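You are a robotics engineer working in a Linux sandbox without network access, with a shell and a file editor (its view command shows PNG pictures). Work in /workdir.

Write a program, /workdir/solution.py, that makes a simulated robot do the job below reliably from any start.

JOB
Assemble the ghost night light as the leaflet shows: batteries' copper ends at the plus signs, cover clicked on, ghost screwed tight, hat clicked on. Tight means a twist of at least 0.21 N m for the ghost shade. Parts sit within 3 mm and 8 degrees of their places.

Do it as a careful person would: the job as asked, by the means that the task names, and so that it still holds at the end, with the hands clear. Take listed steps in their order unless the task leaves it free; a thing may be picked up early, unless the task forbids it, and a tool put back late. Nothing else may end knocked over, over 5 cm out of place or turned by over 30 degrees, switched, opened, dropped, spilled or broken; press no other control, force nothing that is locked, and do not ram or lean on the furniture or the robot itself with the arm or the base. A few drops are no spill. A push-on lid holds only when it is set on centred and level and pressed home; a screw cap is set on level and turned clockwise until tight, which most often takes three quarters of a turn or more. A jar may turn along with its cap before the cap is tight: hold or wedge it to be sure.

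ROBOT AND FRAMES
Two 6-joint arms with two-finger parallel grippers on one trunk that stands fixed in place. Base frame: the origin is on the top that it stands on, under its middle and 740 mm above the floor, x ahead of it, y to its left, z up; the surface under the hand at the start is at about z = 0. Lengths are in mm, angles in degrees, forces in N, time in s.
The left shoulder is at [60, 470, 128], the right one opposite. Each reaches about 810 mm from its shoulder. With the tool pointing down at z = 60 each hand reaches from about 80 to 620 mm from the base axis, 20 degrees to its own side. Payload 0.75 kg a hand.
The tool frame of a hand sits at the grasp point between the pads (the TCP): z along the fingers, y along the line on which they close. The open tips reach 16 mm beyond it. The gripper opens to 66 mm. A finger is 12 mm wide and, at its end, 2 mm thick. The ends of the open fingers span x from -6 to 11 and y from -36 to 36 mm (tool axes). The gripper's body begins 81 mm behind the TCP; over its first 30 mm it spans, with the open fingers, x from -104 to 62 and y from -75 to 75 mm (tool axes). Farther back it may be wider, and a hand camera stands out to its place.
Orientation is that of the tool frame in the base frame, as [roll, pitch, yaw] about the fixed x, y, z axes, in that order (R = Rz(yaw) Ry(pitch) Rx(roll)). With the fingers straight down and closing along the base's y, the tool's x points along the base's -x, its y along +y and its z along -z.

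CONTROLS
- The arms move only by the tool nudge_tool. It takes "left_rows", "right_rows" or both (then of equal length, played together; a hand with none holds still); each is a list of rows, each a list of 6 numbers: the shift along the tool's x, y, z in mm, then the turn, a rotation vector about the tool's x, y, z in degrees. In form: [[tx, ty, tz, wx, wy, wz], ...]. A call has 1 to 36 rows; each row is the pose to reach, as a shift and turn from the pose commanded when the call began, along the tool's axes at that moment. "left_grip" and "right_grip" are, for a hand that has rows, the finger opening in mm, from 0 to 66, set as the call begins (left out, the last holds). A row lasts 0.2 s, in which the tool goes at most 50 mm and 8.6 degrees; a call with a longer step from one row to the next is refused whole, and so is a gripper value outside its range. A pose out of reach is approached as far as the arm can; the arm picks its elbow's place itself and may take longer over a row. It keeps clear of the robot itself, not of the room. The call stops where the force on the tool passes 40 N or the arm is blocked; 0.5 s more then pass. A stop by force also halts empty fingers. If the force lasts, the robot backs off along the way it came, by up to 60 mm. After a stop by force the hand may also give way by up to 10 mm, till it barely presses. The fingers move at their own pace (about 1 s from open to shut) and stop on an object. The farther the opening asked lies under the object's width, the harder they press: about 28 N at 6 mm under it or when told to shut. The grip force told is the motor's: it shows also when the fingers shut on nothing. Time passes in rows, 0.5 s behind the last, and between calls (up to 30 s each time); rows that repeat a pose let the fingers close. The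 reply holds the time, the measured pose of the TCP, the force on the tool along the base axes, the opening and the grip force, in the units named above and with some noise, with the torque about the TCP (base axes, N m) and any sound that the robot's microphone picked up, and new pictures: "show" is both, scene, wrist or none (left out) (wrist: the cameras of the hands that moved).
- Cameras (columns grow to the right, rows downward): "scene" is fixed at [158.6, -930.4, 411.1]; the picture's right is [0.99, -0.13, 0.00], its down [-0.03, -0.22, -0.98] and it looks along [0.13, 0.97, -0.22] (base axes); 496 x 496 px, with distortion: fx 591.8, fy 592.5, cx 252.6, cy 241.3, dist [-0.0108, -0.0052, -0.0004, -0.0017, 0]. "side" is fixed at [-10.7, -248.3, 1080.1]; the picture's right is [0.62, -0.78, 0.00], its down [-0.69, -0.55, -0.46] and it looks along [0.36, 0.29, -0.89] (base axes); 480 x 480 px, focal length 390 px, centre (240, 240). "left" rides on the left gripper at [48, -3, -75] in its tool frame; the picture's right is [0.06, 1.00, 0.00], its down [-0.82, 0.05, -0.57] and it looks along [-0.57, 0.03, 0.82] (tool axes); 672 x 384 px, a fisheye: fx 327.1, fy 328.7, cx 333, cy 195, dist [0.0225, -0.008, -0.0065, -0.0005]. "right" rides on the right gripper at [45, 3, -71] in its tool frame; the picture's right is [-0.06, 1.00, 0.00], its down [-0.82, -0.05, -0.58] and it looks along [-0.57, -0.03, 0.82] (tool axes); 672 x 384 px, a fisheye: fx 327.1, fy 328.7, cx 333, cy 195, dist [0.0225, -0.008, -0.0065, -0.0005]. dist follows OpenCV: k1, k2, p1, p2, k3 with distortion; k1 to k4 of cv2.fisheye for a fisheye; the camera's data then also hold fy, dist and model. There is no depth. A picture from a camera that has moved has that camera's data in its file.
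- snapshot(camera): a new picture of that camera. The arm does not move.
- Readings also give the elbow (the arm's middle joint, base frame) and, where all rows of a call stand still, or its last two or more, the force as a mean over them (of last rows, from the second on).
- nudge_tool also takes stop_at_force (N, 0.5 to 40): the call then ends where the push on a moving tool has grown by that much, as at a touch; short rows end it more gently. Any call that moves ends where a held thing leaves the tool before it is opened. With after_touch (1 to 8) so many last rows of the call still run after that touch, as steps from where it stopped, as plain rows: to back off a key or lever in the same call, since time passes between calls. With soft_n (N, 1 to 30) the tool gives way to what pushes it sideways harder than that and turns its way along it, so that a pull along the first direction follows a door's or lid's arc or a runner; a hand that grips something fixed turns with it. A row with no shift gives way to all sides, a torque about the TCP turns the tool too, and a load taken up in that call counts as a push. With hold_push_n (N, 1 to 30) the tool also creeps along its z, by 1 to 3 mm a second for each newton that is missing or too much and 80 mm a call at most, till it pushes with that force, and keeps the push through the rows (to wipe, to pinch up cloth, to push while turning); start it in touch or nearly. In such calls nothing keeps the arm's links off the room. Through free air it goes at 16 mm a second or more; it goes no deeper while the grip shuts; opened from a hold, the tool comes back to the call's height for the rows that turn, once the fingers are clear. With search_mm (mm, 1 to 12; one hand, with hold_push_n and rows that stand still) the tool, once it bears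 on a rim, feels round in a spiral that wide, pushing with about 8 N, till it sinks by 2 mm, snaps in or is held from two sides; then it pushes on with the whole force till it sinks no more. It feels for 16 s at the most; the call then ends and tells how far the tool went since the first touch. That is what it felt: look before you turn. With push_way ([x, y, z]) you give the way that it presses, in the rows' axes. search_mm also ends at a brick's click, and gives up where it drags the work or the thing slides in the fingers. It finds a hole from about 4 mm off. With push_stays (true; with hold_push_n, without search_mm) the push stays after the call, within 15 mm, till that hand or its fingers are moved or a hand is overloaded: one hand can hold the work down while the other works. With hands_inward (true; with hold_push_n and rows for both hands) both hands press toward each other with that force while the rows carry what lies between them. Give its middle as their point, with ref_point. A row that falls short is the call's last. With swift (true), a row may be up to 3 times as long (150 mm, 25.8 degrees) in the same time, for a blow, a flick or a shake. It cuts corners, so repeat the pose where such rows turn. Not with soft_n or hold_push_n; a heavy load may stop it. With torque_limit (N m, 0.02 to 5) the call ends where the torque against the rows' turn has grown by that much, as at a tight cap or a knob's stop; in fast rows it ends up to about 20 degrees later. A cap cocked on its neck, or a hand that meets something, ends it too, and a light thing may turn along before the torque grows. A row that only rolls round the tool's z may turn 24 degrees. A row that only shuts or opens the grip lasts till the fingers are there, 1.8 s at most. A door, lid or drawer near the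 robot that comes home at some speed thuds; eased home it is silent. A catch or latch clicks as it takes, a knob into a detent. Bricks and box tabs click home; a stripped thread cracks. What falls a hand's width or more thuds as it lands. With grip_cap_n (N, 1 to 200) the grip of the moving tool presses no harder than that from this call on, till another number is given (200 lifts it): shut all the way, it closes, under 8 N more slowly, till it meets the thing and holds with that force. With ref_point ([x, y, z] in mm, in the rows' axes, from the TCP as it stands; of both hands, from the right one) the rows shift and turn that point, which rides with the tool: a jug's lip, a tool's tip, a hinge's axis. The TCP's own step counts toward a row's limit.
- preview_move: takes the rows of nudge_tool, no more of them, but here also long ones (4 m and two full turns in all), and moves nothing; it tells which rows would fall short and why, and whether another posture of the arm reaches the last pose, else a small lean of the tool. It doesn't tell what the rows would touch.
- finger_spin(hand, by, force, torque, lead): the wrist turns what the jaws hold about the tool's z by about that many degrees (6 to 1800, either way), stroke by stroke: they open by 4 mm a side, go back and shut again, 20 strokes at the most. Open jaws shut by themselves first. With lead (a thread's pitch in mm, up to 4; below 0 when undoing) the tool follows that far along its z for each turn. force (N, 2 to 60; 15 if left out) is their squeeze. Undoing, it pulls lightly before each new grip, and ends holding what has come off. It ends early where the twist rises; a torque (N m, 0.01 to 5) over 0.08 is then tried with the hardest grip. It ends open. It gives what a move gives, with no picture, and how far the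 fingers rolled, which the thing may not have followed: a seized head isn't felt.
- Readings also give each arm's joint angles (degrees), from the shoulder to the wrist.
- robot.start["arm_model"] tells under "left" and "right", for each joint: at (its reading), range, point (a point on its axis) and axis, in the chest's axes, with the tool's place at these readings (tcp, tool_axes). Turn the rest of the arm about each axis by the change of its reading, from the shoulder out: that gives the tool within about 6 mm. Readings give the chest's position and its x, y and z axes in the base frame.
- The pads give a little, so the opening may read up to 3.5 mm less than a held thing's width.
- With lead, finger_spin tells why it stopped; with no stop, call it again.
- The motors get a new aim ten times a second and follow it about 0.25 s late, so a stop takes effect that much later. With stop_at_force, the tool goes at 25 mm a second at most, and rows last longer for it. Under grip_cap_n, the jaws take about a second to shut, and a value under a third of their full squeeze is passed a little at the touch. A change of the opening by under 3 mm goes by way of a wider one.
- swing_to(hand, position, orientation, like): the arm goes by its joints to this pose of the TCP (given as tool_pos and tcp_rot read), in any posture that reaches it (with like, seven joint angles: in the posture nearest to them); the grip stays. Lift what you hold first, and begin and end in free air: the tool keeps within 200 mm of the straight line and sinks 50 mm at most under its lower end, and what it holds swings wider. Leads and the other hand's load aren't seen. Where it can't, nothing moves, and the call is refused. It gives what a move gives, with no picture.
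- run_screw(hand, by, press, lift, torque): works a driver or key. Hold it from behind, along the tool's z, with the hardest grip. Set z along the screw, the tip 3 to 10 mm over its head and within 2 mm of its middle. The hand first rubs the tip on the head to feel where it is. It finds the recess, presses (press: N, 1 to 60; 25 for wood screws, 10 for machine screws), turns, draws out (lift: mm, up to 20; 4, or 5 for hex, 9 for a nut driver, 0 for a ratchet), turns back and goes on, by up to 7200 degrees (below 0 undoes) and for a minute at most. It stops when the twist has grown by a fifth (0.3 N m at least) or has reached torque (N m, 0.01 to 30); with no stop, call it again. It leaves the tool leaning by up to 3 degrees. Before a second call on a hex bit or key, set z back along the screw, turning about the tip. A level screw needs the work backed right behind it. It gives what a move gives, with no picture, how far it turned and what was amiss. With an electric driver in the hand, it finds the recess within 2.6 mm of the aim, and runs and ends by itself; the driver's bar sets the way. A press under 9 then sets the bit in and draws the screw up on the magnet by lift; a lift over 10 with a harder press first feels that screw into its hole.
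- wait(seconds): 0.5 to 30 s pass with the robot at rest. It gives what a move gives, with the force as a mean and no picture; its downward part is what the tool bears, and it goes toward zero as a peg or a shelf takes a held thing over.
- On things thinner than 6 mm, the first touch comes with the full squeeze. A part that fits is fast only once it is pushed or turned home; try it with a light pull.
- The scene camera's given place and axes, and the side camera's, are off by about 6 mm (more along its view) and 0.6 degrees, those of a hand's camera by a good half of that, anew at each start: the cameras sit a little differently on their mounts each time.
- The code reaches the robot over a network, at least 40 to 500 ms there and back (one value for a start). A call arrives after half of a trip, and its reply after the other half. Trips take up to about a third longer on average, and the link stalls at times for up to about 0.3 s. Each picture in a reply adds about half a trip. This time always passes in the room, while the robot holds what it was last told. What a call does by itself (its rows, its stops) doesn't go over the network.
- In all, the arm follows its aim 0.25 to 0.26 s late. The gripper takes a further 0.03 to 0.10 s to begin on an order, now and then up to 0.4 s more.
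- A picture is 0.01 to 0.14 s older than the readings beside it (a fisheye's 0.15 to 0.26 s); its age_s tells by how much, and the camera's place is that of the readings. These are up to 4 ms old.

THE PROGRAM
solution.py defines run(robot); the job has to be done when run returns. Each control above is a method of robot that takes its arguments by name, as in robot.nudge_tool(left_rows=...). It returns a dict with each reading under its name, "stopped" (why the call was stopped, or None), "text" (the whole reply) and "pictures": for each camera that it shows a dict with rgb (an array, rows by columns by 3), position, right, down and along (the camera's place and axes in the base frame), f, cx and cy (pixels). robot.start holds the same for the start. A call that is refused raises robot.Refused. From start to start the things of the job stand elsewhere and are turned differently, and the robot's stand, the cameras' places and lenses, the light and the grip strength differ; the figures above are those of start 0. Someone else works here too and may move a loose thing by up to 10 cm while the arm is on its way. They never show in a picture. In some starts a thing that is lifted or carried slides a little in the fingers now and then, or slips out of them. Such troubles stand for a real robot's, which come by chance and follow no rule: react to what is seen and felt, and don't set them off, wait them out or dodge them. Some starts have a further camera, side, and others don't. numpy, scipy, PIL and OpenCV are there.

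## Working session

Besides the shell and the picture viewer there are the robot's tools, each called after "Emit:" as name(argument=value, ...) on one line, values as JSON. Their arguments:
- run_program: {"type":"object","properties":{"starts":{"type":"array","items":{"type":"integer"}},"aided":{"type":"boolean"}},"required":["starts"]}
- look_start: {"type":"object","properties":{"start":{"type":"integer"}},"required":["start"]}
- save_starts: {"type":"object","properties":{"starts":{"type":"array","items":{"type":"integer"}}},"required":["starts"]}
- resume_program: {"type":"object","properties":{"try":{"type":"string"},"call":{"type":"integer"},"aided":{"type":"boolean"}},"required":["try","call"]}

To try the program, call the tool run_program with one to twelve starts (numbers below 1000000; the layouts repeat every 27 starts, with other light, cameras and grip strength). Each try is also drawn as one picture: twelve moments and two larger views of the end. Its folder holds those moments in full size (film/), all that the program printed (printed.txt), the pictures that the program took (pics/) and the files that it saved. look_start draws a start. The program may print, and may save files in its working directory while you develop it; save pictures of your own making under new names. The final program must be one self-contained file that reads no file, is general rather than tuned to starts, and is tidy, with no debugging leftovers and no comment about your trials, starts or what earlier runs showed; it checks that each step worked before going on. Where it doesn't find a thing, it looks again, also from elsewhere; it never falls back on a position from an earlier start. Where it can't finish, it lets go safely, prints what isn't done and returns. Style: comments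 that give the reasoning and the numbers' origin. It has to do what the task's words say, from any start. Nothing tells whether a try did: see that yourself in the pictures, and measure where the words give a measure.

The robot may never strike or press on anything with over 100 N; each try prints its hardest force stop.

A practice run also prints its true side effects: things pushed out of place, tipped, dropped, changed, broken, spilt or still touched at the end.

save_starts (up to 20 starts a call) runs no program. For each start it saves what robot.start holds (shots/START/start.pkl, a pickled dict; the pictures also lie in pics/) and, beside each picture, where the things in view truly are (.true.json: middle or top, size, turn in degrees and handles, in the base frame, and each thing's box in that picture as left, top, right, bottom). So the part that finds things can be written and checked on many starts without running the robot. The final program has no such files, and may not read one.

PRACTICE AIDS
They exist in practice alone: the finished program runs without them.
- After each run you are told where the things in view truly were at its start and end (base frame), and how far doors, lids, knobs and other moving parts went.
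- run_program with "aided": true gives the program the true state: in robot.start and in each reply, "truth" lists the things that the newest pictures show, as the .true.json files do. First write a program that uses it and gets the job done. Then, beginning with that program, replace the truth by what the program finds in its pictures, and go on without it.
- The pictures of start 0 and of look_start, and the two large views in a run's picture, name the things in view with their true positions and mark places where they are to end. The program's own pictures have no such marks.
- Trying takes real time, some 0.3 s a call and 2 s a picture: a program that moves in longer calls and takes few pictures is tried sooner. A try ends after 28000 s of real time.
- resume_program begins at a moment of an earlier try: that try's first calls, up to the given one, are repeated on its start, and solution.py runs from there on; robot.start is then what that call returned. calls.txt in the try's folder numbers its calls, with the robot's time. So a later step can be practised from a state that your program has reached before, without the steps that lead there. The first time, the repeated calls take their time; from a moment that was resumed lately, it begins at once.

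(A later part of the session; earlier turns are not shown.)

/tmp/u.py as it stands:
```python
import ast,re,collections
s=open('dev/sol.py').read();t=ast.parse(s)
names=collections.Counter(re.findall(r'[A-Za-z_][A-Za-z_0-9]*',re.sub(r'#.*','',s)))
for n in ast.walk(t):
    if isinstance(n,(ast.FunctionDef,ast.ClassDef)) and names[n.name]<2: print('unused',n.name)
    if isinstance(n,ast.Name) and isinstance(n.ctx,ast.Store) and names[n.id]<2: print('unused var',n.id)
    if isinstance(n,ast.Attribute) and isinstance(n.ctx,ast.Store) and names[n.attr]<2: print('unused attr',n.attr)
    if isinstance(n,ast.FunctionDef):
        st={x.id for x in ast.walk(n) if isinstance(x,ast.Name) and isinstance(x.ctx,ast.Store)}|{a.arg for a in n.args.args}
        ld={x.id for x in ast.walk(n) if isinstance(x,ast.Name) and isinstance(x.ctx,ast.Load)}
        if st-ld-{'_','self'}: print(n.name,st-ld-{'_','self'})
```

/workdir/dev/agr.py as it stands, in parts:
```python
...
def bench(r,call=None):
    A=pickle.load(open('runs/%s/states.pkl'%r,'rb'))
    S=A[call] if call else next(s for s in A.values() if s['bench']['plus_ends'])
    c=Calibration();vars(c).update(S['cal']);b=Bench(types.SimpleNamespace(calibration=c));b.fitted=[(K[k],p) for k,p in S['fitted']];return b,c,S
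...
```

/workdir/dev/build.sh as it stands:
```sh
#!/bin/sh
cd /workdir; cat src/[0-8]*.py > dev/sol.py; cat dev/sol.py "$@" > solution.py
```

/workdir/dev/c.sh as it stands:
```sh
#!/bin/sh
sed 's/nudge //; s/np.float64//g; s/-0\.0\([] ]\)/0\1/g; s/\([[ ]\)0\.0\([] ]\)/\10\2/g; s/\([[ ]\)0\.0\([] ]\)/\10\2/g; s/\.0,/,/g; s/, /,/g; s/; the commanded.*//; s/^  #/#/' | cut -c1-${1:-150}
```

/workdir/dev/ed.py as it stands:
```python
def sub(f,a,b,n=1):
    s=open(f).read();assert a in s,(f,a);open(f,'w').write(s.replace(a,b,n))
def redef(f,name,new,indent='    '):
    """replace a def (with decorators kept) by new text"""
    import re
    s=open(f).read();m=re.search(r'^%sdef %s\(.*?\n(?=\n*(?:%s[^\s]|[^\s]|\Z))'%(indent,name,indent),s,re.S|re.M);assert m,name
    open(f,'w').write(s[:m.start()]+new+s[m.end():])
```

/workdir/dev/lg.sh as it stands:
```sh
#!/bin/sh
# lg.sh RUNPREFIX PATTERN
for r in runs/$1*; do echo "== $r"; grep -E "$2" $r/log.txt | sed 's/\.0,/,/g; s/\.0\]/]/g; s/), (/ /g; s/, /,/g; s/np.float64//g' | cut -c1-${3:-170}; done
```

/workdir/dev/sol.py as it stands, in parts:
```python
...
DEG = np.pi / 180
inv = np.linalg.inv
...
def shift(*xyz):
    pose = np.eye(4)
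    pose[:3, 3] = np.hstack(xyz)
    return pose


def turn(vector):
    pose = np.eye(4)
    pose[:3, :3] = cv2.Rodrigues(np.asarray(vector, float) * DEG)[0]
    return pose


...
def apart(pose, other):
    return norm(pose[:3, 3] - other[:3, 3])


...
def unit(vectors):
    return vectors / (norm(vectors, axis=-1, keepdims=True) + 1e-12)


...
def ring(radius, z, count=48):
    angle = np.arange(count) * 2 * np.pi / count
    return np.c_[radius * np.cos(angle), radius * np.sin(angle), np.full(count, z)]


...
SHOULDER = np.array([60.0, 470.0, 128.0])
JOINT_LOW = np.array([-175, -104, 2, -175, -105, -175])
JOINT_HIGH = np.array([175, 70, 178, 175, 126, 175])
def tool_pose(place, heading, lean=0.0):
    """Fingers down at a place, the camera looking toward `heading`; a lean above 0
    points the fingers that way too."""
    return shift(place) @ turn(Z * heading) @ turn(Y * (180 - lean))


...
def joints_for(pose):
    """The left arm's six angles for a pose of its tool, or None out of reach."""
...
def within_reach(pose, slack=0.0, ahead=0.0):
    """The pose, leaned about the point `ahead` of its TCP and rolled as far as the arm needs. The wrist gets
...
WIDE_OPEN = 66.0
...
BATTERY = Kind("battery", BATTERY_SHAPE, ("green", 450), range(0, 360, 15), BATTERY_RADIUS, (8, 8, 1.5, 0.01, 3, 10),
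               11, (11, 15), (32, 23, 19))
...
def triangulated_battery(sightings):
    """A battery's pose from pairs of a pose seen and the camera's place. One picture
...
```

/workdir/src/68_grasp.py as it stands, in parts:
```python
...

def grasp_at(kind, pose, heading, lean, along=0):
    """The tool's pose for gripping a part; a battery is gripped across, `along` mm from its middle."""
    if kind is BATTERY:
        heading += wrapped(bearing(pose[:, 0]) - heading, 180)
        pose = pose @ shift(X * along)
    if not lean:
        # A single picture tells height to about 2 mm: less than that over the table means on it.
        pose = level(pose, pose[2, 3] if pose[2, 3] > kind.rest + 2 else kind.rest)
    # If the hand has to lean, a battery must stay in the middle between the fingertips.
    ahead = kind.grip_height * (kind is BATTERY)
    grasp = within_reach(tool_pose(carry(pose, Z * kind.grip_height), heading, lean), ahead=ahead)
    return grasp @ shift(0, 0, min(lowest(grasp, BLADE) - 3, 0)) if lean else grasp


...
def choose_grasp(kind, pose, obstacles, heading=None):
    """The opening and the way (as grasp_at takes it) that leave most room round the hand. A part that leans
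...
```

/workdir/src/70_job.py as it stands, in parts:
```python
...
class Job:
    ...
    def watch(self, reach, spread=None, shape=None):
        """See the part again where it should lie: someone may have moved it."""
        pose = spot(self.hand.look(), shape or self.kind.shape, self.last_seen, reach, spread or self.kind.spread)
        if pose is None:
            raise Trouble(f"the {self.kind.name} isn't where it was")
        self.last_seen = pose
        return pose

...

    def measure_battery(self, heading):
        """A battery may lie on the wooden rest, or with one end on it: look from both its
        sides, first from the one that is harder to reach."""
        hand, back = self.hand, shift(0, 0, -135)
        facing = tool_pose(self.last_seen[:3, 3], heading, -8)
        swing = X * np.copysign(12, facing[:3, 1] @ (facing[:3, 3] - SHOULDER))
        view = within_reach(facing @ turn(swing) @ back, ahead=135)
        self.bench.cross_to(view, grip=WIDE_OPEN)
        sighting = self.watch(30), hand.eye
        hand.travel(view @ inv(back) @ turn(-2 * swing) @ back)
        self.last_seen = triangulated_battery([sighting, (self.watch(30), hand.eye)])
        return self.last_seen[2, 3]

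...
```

Emit:
run_program(starts=[90,87,52,88], aided=true)

```text
start 90: the program ran to its end; ended at 194 s after 122 calls; force stops 0; side effects: none; picture: runs/066_start90/film.png
truly, at the start (base frame, mm): green battery middle [149.0, 31.0, 7.0], turned -82.0 degrees; green battery middle [413.0, 51.0, 7.0], turned 72.0 degrees; bulb cover middle [380.0, 339.0, 11.0], turned -84.0 degrees; ghost shade middle [187.0, 293.0, 48.0], turned -2.0 degrees; witch hat middle [260.0, 25.0, 23.0], turned -132.0 degrees; eyeball stopper middle [261.0, -359.0, 25.0], turned -90.0 degrees; potion stand middle [366.0, -297.0, 10.0], turned -90.0 degrees; pumpkin stopper middle [261.0, -315.0, 26.0], turned -90.0 degrees; night light base middle [361.0, 183.0, 15.0], turned -90.0 degrees; leaflet middle [645.0, -297.0, 133.0], turned -90.0 degrees; oval potion bottle middle [261.0, -212.0, 35.0], turned -110.0 degrees; round potion bottle middle [416.0, -132.0, 35.0], turned -70.0 degrees; six-sided potion bottle middle [261.0, -137.0, 35.0], turned -75.0 degrees; square potion bottle middle [341.0, -92.0, 35.0], turned -115.0 degrees
truly, at the end (base frame, mm): green battery middle [346.0, 183.0, 17.0], turned -90.0 degrees; green battery middle [376.0, 183.0, 17.0], turned -91.0 degrees; bulb cover middle [380.0, 339.0, 11.0], turned -84.0 degrees; ghost shade middle [187.0, 293.0, 48.0], turned -2.0 degrees; witch hat middle [260.0, 25.0, 23.0], turned -132.0 degrees; eyeball stopper middle [261.0, -359.0, 25.0], turned -90.0 degrees; potion stand middle [366.0, -297.0, 10.0], turned -90.0 degrees; pumpkin stopper middle [261.0, -315.0, 26.0], turned -90.0 degrees; night light base middle [360.0, 183.0, 15.0], turned -90.0 degrees; leaflet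 middle [645.0, -297.0, 133.0], turned -90.0 degrees; oval potion bottle middle [261.0, -212.0, 35.0], turned -110.0 degrees; leaflet middle [670.0, 147.0, 133.0], turned -86.0 degrees; round potion bottle middle [416.0, -132.0, 35.0], turned -70.0 degrees; six-sided potion bottle middle [261.0, -137.0, 35.0], turned -75.0 degrees; square potion bottle middle [341.0, -92.0, 35.0], turned -115.0 degrees
Can't finish: harness end. Not done: cover clicked on, ghost set on, ghost screwed tight, hat clicked on, cover still latched.

start 87: the program ran to its end; ended at 219 s after 124 calls; force stops 0; side effects: none; picture: runs/066_start87/film.png
truly, at the start (base frame, mm): green battery middle [299.0, 289.0, 14.0], turned 78.0 degrees; green battery middle [242.0, 203.0, 7.0], turned -1.0 degrees; bulb cover middle [389.0, 319.0, 11.0], turned -109.0 degrees; ghost shade middle [245.0, 16.0, 48.0], turned 85.0 degrees; witch hat middle [147.0, 92.0, 23.0], turned -157.0 degrees; eyeball stopper middle [261.0, -359.0, 25.0], turned -90.0 degrees; potion stand middle [366.0, -297.0, 10.0], turned -90.0 degrees; pumpkin stopper middle [261.0, -315.0, 26.0], turned -90.0 degrees; leaflet middle [645.0, -297.0, 133.0], turned -90.0 degrees; leaflet middle [616.0, 286.0, 133.0], turned -97.0 degrees; oval potion bottle middle [261.0, -212.0, 35.0], turned -110.0 degrees; night light base middle [361.0, 183.0, 15.0], turned -90.0 degrees; round potion bottle middle [416.0, -132.0, 35.0], turned -70.0 degrees; six-sided potion bottle middle [261.0, -137.0, 35.0], turned -75.0 degrees; square potion bottle middle [341.0, -92.0, 35.0], turned -115.0 degrees
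truly, at the end (base frame, mm): green battery middle [376.0, 182.0, 18.0], turned -91.0 degrees; green battery middle [347.0, 182.0, 17.0], turned -90.0 degrees; bulb cover middle [389.0, 319.0, 11.0], turned -109.0 degrees; ghost shade middle [245.0, 16.0, 48.0], turned 85.0 degrees; witch hat middle [147.0, 92.0, 23.0], turned -157.0 degrees; eyeball stopper middle [261.0, -359.0, 25.0], turned -90.0 degrees; potion stand middle [366.0, -297.0, 10.0], turned -90.0 degrees; pumpkin stopper middle [261.0, -315.0, 26.0], turned -90.0 degrees; leaflet middle [616.0, 286.0, 133.0], turned -97.0 degrees; night light base middle [361.0, 182.0, 15.0], turned -90.0 degrees; leaflet middle [645.0, -297.0, 133.0], turned -90.0 degrees; oval potion bottle middle [261.0, -212.0, 35.0], turned -110.0 degrees; round potion bottle middle [416.0, -132.0, 35.0], turned -70.0 degrees; six-sided potion bottle middle [261.0, -137.0, 35.0], turned -75.0 degrees; square potion bottle middle [341.0, -92.0, 35.0], turned -115.0 degrees
Can't finish: harness end. Not done: cover clicked on, ghost set on, ghost screwed tight, hat clicked on, cover still latched.

start 52: the program ran to its end; ended at 252 s after 125 calls; force stops 0; side effects: none; picture: runs/066_start52/film.png
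truly, at the start (base frame, mm): green battery middle [160.0, 255.0, 7.0], turned 88.0 degrees; green battery middle [95.0, 237.0, 7.0], turned 27.0 degrees; bulb cover middle [315.0, 361.0, 11.0], turned 162.0 degrees; ghost shade middle [169.0, 148.0, 48.0], turned -19.0 degrees; witch hat middle [258.0, 10.0, 23.0], turned 3.0 degrees; square potion bottle middle [291.0, -92.0, 35.0], turned -115.0 degrees; round potion bottle middle [366.0, -132.0, 35.0], turned -70.0 degrees; six-sided potion bottle middle [211.0, -137.0, 35.0], turned -75.0 degrees; night light base middle [311.0, 183.0, 15.0], turned -90.0 degrees; oval potion bottle middle [211.0, -212.0, 35.0], turned -110.0 degrees; potion stand middle [316.0, -297.0, 10.0], turned -90.0 degrees; pumpkin stopper middle [211.0, -315.0, 26.0], turned -90.0 degrees; leaflet middle [625.0, 254.0, 133.0], turned -88.0 degrees; eyeball stopper middle [211.0, -360.0, 25.0], turned -90.0 degrees
truly, at the end (base frame, mm): green battery middle [327.0, 182.0, 16.0], turned -90.0 degrees; green battery middle [297.0, 182.0, 17.0], turned -91.0 degrees; bulb cover middle [315.0, 361.0, 11.0], turned 162.0 degrees; ghost shade middle [169.0, 148.0, 48.0], turned -19.0 degrees; witch hat middle [258.0, 10.0, 23.0], turned 3.0 degrees; eyeball stopper middle [211.0, -360.0, 25.0], turned -90.0 degrees; pumpkin stopper middle [211.0, -315.0, 26.0], turned -90.0 degrees; potion stand middle [316.0, -297.0, 10.0], turned -90.0 degrees; leaflet middle [625.0, 254.0, 133.0], turned -88.0 degrees; night light base middle [312.0, 182.0, 15.0], turned -90.0 degrees; oval potion bottle middle [211.0, -212.0, 35.0], turned -110.0 degrees; leaflet middle [595.0, -297.0, 133.0], turned -90.0 degrees; round potion bottle middle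 [366.0, -132.0, 35.0], turned -70.0 degrees; six-sided potion bottle middle [211.0, -137.0, 35.0], turned -75.0 degrees; square potion bottle middle [291.0, -92.0, 35.0], turned -115.0 degrees
Not yet done (second battery in): the battery isn't where it was. Trying again.
Not yet done (second battery in): the battery isn't where it was. Trying again.
Can't finish: harness end. Not done: cover clicked on, ghost set on, ghost screwed tight, hat clicked on, cover still latched.

start 88: the program ran to its end; ended at 154 s after 111 calls; force stops 0; side effects: none; picture: runs/066_start88/film.png
truly, at the start (base frame, mm): green battery middle [504.0, 324.0, 7.0], turned 85.0 degrees; green battery middle [275.0, 258.0, 7.0], turned 135.0 degrees; bulb cover middle [416.0, 368.0, 11.0], turned 159.0 degrees; ghost shade middle [471.0, 114.0, 48.0], turned -157.0 degrees; witch hat middle [183.0, 69.0, 23.0], turned -67.0 degrees; eyeball stopper middle [261.0, -309.0, 25.0], turned -90.0 degrees; potion stand middle [366.0, -247.0, 10.0], turned -90.0 degrees; pumpkin stopper middle [261.0, -265.0, 26.0], turned -90.0 degrees; night light base middle [361.0, 233.0, 15.0], turned -90.0 degrees; leaflet middle [645.0, -247.0, 133.0], turned -90.0 degrees; oval potion bottle middle [261.0, -162.0, 35.0], turned -110.0 degrees; leaflet middle [650.0, 308.0, 133.0], turned -85.0 degrees; round potion bottle middle [416.0, -82.0, 35.0], turned -70.0 degrees; six-sided potion bottle middle [261.0, -87.0, 35.0], turned -75.0 degrees
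truly, at the end (base frame, mm): green battery middle [347.0, 232.0, 18.0], turned -90.0 degrees; green battery middle [377.0, 232.0, 17.0], turned -90.0 degrees; bulb cover middle [416.0, 368.0, 11.0], turned 159.0 degrees; ghost shade middle [471.0, 114.0, 48.0], turned -157.0 degrees; witch hat middle [183.0, 69.0, 23.0], turned -67.0 degrees; night light base middle [362.0, 232.0, 15.0], turned -90.0 degrees; eyeball stopper middle [261.0, -309.0, 25.0], turned -90.0 degrees; leaflet middle [650.0, 308.0, 133.0], turned -85.0 degrees; potion stand middle [366.0, -247.0, 10.0], turned -90.0 degrees; pumpkin stopper middle [261.0, -265.0, 26.0], turned -90.0 degrees; leaflet middle [645.0, -247.0, 133.0], turned -90.0 degrees; oval potion bottle middle [261.0, -162.0, 35.0], turned -110.0 degrees; round potion bottle middle [416.0, -82.0, 35.0], turned -70.0 degrees; six-sided potion bottle middle [261.0, -87.0, 35.0], turned -75.0 degrees
Can't finish: harness end. Not done: cover clicked on, ghost set on, ghost screwed tight, hat clicked on, cover still latched.
```

```bash
cd /workdir; dev/lg.sh 065 'TROUBLE|LOCATE|FETCHED|LOWER|out of reach' 160 | head -20;  dev/lg.sh 066 'TROUBLE|FETCHED batt|out of reach|pop|twist True|LOWER cover' 140
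```

```text
== runs/065_start91
FETCHED battery [1.3 0.0 -15.8 -0.6 -0.5 -180] [([75,42,7],121,171 [265,7,7],120,0)]
LOWER battery True [-0.9 0.7 -2.1 -0.8 -0.7 0.2] [([75,42,7],121,171 [297,182,17],-90,1 [312,182,15],-90,0)]
FETCHED battery [-0.1 0.0 -12.0 1.1 26.7 -177.9] [([76,42,7],121,169 [297,182,17],-90,1)]
LOWER battery True [-0.7 -0.2 3.2 0.1 -0.0 0.1] [([327,183,17],-90,151 [297,183,17],-90,1 [312,183,15],-90,0)]
== runs/066_start52
FETCHED battery [0.9 0.0 -11.3 -1.4 0.8 180] [([160,255,7],88,0 [94,237,7],27,1)]
TROUBLE in fetch the battery isn't where it was
TROUBLE in fetch the battery isn't where it was
FETCHED battery [-0.2 0.0 -11.6 0.4 -0.1 0] [([161,255,7],89,1 [297,182,17],-91,1)]
== runs/066_start87
FETCHED battery [0.1 0.0 -10.4 0.3 0.1 -0] [([299,289,14],78,5 [242,203,7],-1,1)]
FETCHED battery [0.1 0.0 -10.1 0.8 -1.4 180] [([299,289,15],79,5 [347,182,17],-90,3)]
== runs/066_start88
FETCHED battery [0.5 0.0 -9.6 1.1 0.2 -180] [([504,324,7],84,1 [275,258,7],135,0)]
FETCHED battery [-0.2 0.0 -10.9 -0.2 0.5 180] [([347,232,18],-90,7 [275,258,7],135,1)]
== runs/066_start90
FETCHED battery [-0.4 0.0 -10.4 -0.1 0.4 0] [([149,31,7],-82,1 [413,51,7],72,0)]
FETCHED battery [-0.2 0.0 -9.0 -0.4 -0.5 -180] [([347,182,17],-90,3 [414,51,7],73,0)]
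```

```bash
cd /workdir && n=$(grep -n "^CHECKED battery" runs/066_start52/log.txt | head -1 | cut -d: -f1); grep SURVEY runs/066_start52/log.txt | dev/c.sh 220; sed -n "$n,$((n+42))p" runs/066_start52/log.txt | dev/c.sh 170
```

```text
SURVEY [308.8 176.7 0 0 0 -0.6] [(-1.0),(-1.0)] [('battery',[92,234,6.0]),('battery',[159,250,7.0]),('cover',[315,355,0]),('ghost',[166,143,0]),('hat',[253,2,-1.0])]
CHECKED battery [([160,255,7.0],88,0),([297,182,17.0],-91,1)]
GRASP battery 32 [84.9 0 6.0] cost 2.36
#65 t133 [-87.6 108.4 -21.1 -13.5 3.7 3.0] {'left_grip': 66.0} @ [195.0 269.4 130.3] F [9,-10,1] M [27,11,-9] g 66.10  
spot 19 BATTERY [-0.8 0.6 -0.3 -0.8 0 2.5] z 6.23 m 1.00 s 1.00 
#67 t136 [4.5 53.2 8.2 13.2 -21.6 -1.0]  @ [141.4 273.0 135.0] F [-2,9,-4] M [-38,5,-7] g 66.10  
spot 20 BATTERY [0.7 0.4 -0.2 0.1 0 -0.3] z 6.08 m 1.00 s 0.33 FAIL
TROUBLE in fetch the battery isn't where it was
#69 t145 [34.5 -116.2 -79.8 -9.1 13.5 -106.4] {'left_grip': 66.0} @ [244.1 205.3 207.8] F [-6,8,-4] M [24,18,8] g 66.10  
#70 t146 [0 0 0 0 0 0]  @ [244.3 205.0 208.1] F [-6,8,-2] M [20,20,6] g 66.10  
#72 t152 [6.4 -131.5 -39.6 21.2 16.8 -77.4] {'left_grip': 66.0} @ [227.0 328.5 246.2] F [7,-11,3] M [-32,-4,-12] g 66.10  
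LOCATE #73 battery [158.1 250.2 5.7] t2 a-92 [([160,255,7.0],88,0),([297,182,17.0],-91,1)]
GRASP battery 32 [86.7 0 0] cost 9.75
#74 t160 [-107.0 -35.7 75.7 46.8 18.2 -165.9] {'left_grip': 66.0} @ [195.5 269.0 130.7] F [6,-8,3] M [27,12,-2] g 66.10  
spot 23 BATTERY [0.2 0.2 -0.2 -0.3 0 0.4] z 5.50 m 1.00 s 1.00 
#76 t163 [4.6 53.3 8.2 14.4 -21.1 -0.9]  @ [140.3 271.8 134.8] F [-1,10,-5] M [-33,8,-5] g 66.10  
spot 24 BATTERY [1.0 0.5 -0.1 0 0 -0.3] z 5.43 m 1.00 s 0.33 FAIL
TROUBLE in fetch the battery isn't where it was
#78 t172 [35.3 -113.4 -78.0 -10.1 11.9 -112.0] {'left_grip': 66.0} @ [241.6 207.3 207.0] F [-6,9,-4] M [31,7,6] g 66.10  
#79 t174 [2.4 2.7 -0.3 -0.5 0 7.3]  @ [245.1 205.3 208.4] F [-6,11,-7] M [-16,-11,-3] g 66.10  
#81 t180 [6.4 -131.5 -39.6 21.2 16.8 -77.4] {'left_grip': 66.0} @ [227.7 328.6 245.6] F [6,-11,3] M [-25,-3,-13] g 66.10  
LOCATE #82 battery [157.9 250.4 5.7] t0 a-91 [([160,255,7.0],88,0),([297,182,17.0],-91,1)]
GRASP battery 32 [87.9 0 0] cost 8.30
#83 t188 [-107.2 -35.6 75.6 46.7 19.0 -167.1] {'left_grip': 66.0} @ [194.9 269.2 130.8] F [6,-8,2] M [31,14,-6] g 66.10  
spot 27 BATTERY [0.4 0.1 -0.5 -1.4 0.1 0.1] z 5.16 m 0.99 s 1.00 
#85 t191 [4.7 53.4 8.1 15.2 -20.4 -0.8]  @ [141.4 270.5 135.8] F [-1,9,-5] M [-32,4,0] g 66.10  
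spot 28 BATTERY [1.0 0.5 0.3 1.8 -0.1 -0.4] z 5.45 m 1.00 s 0.39 
TRI 8.17 0.00
GRASP battery 32 [87.9 0 0] cost 8.56
#87 t194 [28.0 -21.2 58.3 -2.2 14.7 -0.2] {'left_grip': 32.0} @ [166.3 254.1 76.2] F [-2,-1,6] M [32,7,-1] g 31.90  
spot 29 BATTERY [-0.3 1.1 -2.6 0 0 0] z 5.52 m 0.90 s 1.00 
#89 t197 [-0.8 4.8 37.0 -0.8 0.1 0.1]  @ [164.0 254.5 40.0] F [1,-1,7] M [30,5,-2] g 31.90  
spot 30 BATTERY [0 -0.7 0.4 0 0 -0.2] z 7.60 m 0.94 s 1.00 
#91 t199 [-0.4 2.0 14.5 -0.1 0 0.4]  @ [162.9 254.6 25.6] F [1,-1,7] M [27,11,1] g 31.90  
spot 31 BATTERY [0.1 -0.4 0.8 0 0 0.2] z 8.03 m 0.94 s 1.00 
#93 t201 [-0.6 1.1 6.4 0.1 0.1 0]  @ [161.5 255.5 18.9] F [2,0,7] M [28,17,4] g 31.90  
#94 t203 [0.9 -1.0 0 0.3 0.3 0.1]  @ [161.9 254.8 18.2] F [0,1,7] M [29,17,8] g 31.90  
spot 32 BATTERY [-0.1 -0.4 1.0 0 0 0.3] z 8.20 m 0.97 s 1.00 
#96 t206 [0 0 0 0 0 0] {'grip_cap_n': 200,'left_grip': 0.0} @ [161.7 255.1 17.9] F [0,2,5] M [-6,3,1] g 13.00  
FETCHED battery [-0.2 0 -11.6 0.4 -0.1 0] [([161,255,7.0],89,1),([297,182,17.0],-91,1)]
#97 t212 [62.8 -175.9 -55.8 -2.1 -1.2 177.6]  @ [327.3 180.9 75.7] F [-6,8,0] M [4,13,10] g 13.00  
spot 33 BATTERY [-0.1 1.1 1.7 0 0 1.1] z 67.07 m 0.87 s 0.68 
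base 33 True [0.3 -0.1 0 0 0 0.1] 0.99 0.49
held [-0.4 0 -11.6 0 -0.1 1.1] [324.3 177.6 65.4] [([327,182,65.0],-89,1)]
```

```bash
cd /workdir && cat > /tmp/e.py <<'EOF'
import sys; sys.path.insert(0,'dev')
from ed import *
redef('src/70_job.py', 'measure_battery', '''    def measure_battery(self, heading):
        """A battery may lie on the wooden rest, or with one end on it: look from both its sides."""
        sightings = []
        for move, view in zip((self.bench.cross_to, self.hand.travel), side_views(self.last_seen[:3, 3], heading)):
            move(view, grip=WIDE_OPEN)
            sightings.append((self.watch(30), self.hand.eye))
        self.last_seen = triangulated_battery(sightings)
        return self.last_seen[2, 3]
''')
sub('src/68_grasp.py', '''def grasp_at(''', '''def side_views(place, heading, distance=135.0):
    """Two poses of the tool, 24 degrees apart, that point at a place. The side that
    is harder to reach comes first, and the other one gives way to it."""
    def swung(view, angle):
        return view @ shift(0, 0, distance) @ turn(X * angle) @ shift(0, 0, -distance)

    def trouble(angle):
        return round(apart(swung(plumb, angle), within_reach(swung(plumb, angle), ahead=distance)))

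    plumb = tool_pose(place, heading, -8) @ shift(0, 0, -distance)
    far = np.copysign(12, plumb[:3, 1] @ (place - SHOULDER))
    angle = max(far, -far, key=trouble)
    view = within_reach(swung(plumb, angle), ahead=distance)
    return view, within_reach(swung(view, -2 * angle), ahead=distance)


def grasp_at(''')
EOF
./py /tmp/e.py; awk 'length>120' src/*.py; dev/build.sh; cat > /tmp/v.py <<'EOF'
import sys;sys.path.insert(0,'/workdir/dev')
from t import *
bad=0;n=0
for x in range(60,560,40):
  row=''
  for y in range(-40,541,40):
    if np.hypot(x,y)<70 or np.hypot(x-60,y-470)<130: row+='   .';continue
    worst=99;flag=' '
    for yaw in range(0,180,45):
        p=shift(x,y,7.2)@turn(Z*yaw)
        try: o,w=choose_grasp(BATTERY,p,[(ring(5,0,4)[:,:2]-900,1)])
        except Trouble: flag='x';continue
        a,b=side_views(p[:3,3],w[0])
        u,v=[(inv(p)@q)[1:3,3] for q in (a,b)];ang=np.arccos(unit(u)@unit(v))/DEG
        worst=min(worst,ang)
        for q in (a,b):
            j=joints_for(q)
            if j is None or (j<JOINT_LOW).any() or (j>JOINT_HIGH).any(): flag='!'
    row+='%3d%s'%(worst,flag)
  print('%3d'%x,row,flush=True)
EOF
time ./py /tmp/v.py
```

```text
 60   0    . 24  24  21  24  24  24  24  24    .   .   .   .   .
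100  23  23  24  24  24  24  24  24  24  25    .   .   .   .   .
140  23  23  24  24  24  24  24  24  24  24  25    .   .   .   .
180  20  22  24  24  24  24  24  24  24  24  24  24    .   . 15 
220  24  24  24  24  24  24  24  24  24  24  24  24  24  23  18 
260  24  24  24  24  24  24  24  24  24  24  24  24  24  21  22 
300  23  24  24  24  24  24  24  24  24  24  24  24  24  24  24 
340  24  23  24  24  24  24  24  24  24  24  24  24  24  24  24 
380  24  24  24  24  24  24  24  24  24  24  24  24  24  24  24 
420  24  24  24  24  24  24  24  24  24  24  24  24  24  24  24 
460  24  24  24  24  23  24  24  24  24  24  24  24  24  24  24 
500  24  24  24  24  24  23  24  24  24  24  24  24  24  24  24 
540  24  24  24  24  24  24  23  24  24  24  24  24  24  21  22 
real	0m55.663s
user	0m52.360s
sys	0m0.182s
```

```bash
cd /workdir && dev/build.sh && ./py /tmp/u.py; cmp solution.py dev/sol.py && cp solution.py keep/v5.py; md5sum solution.py
```

```text
outline {'eye'}
9f89b1e1b2564e460c7af301187bacd5  solution.py
```

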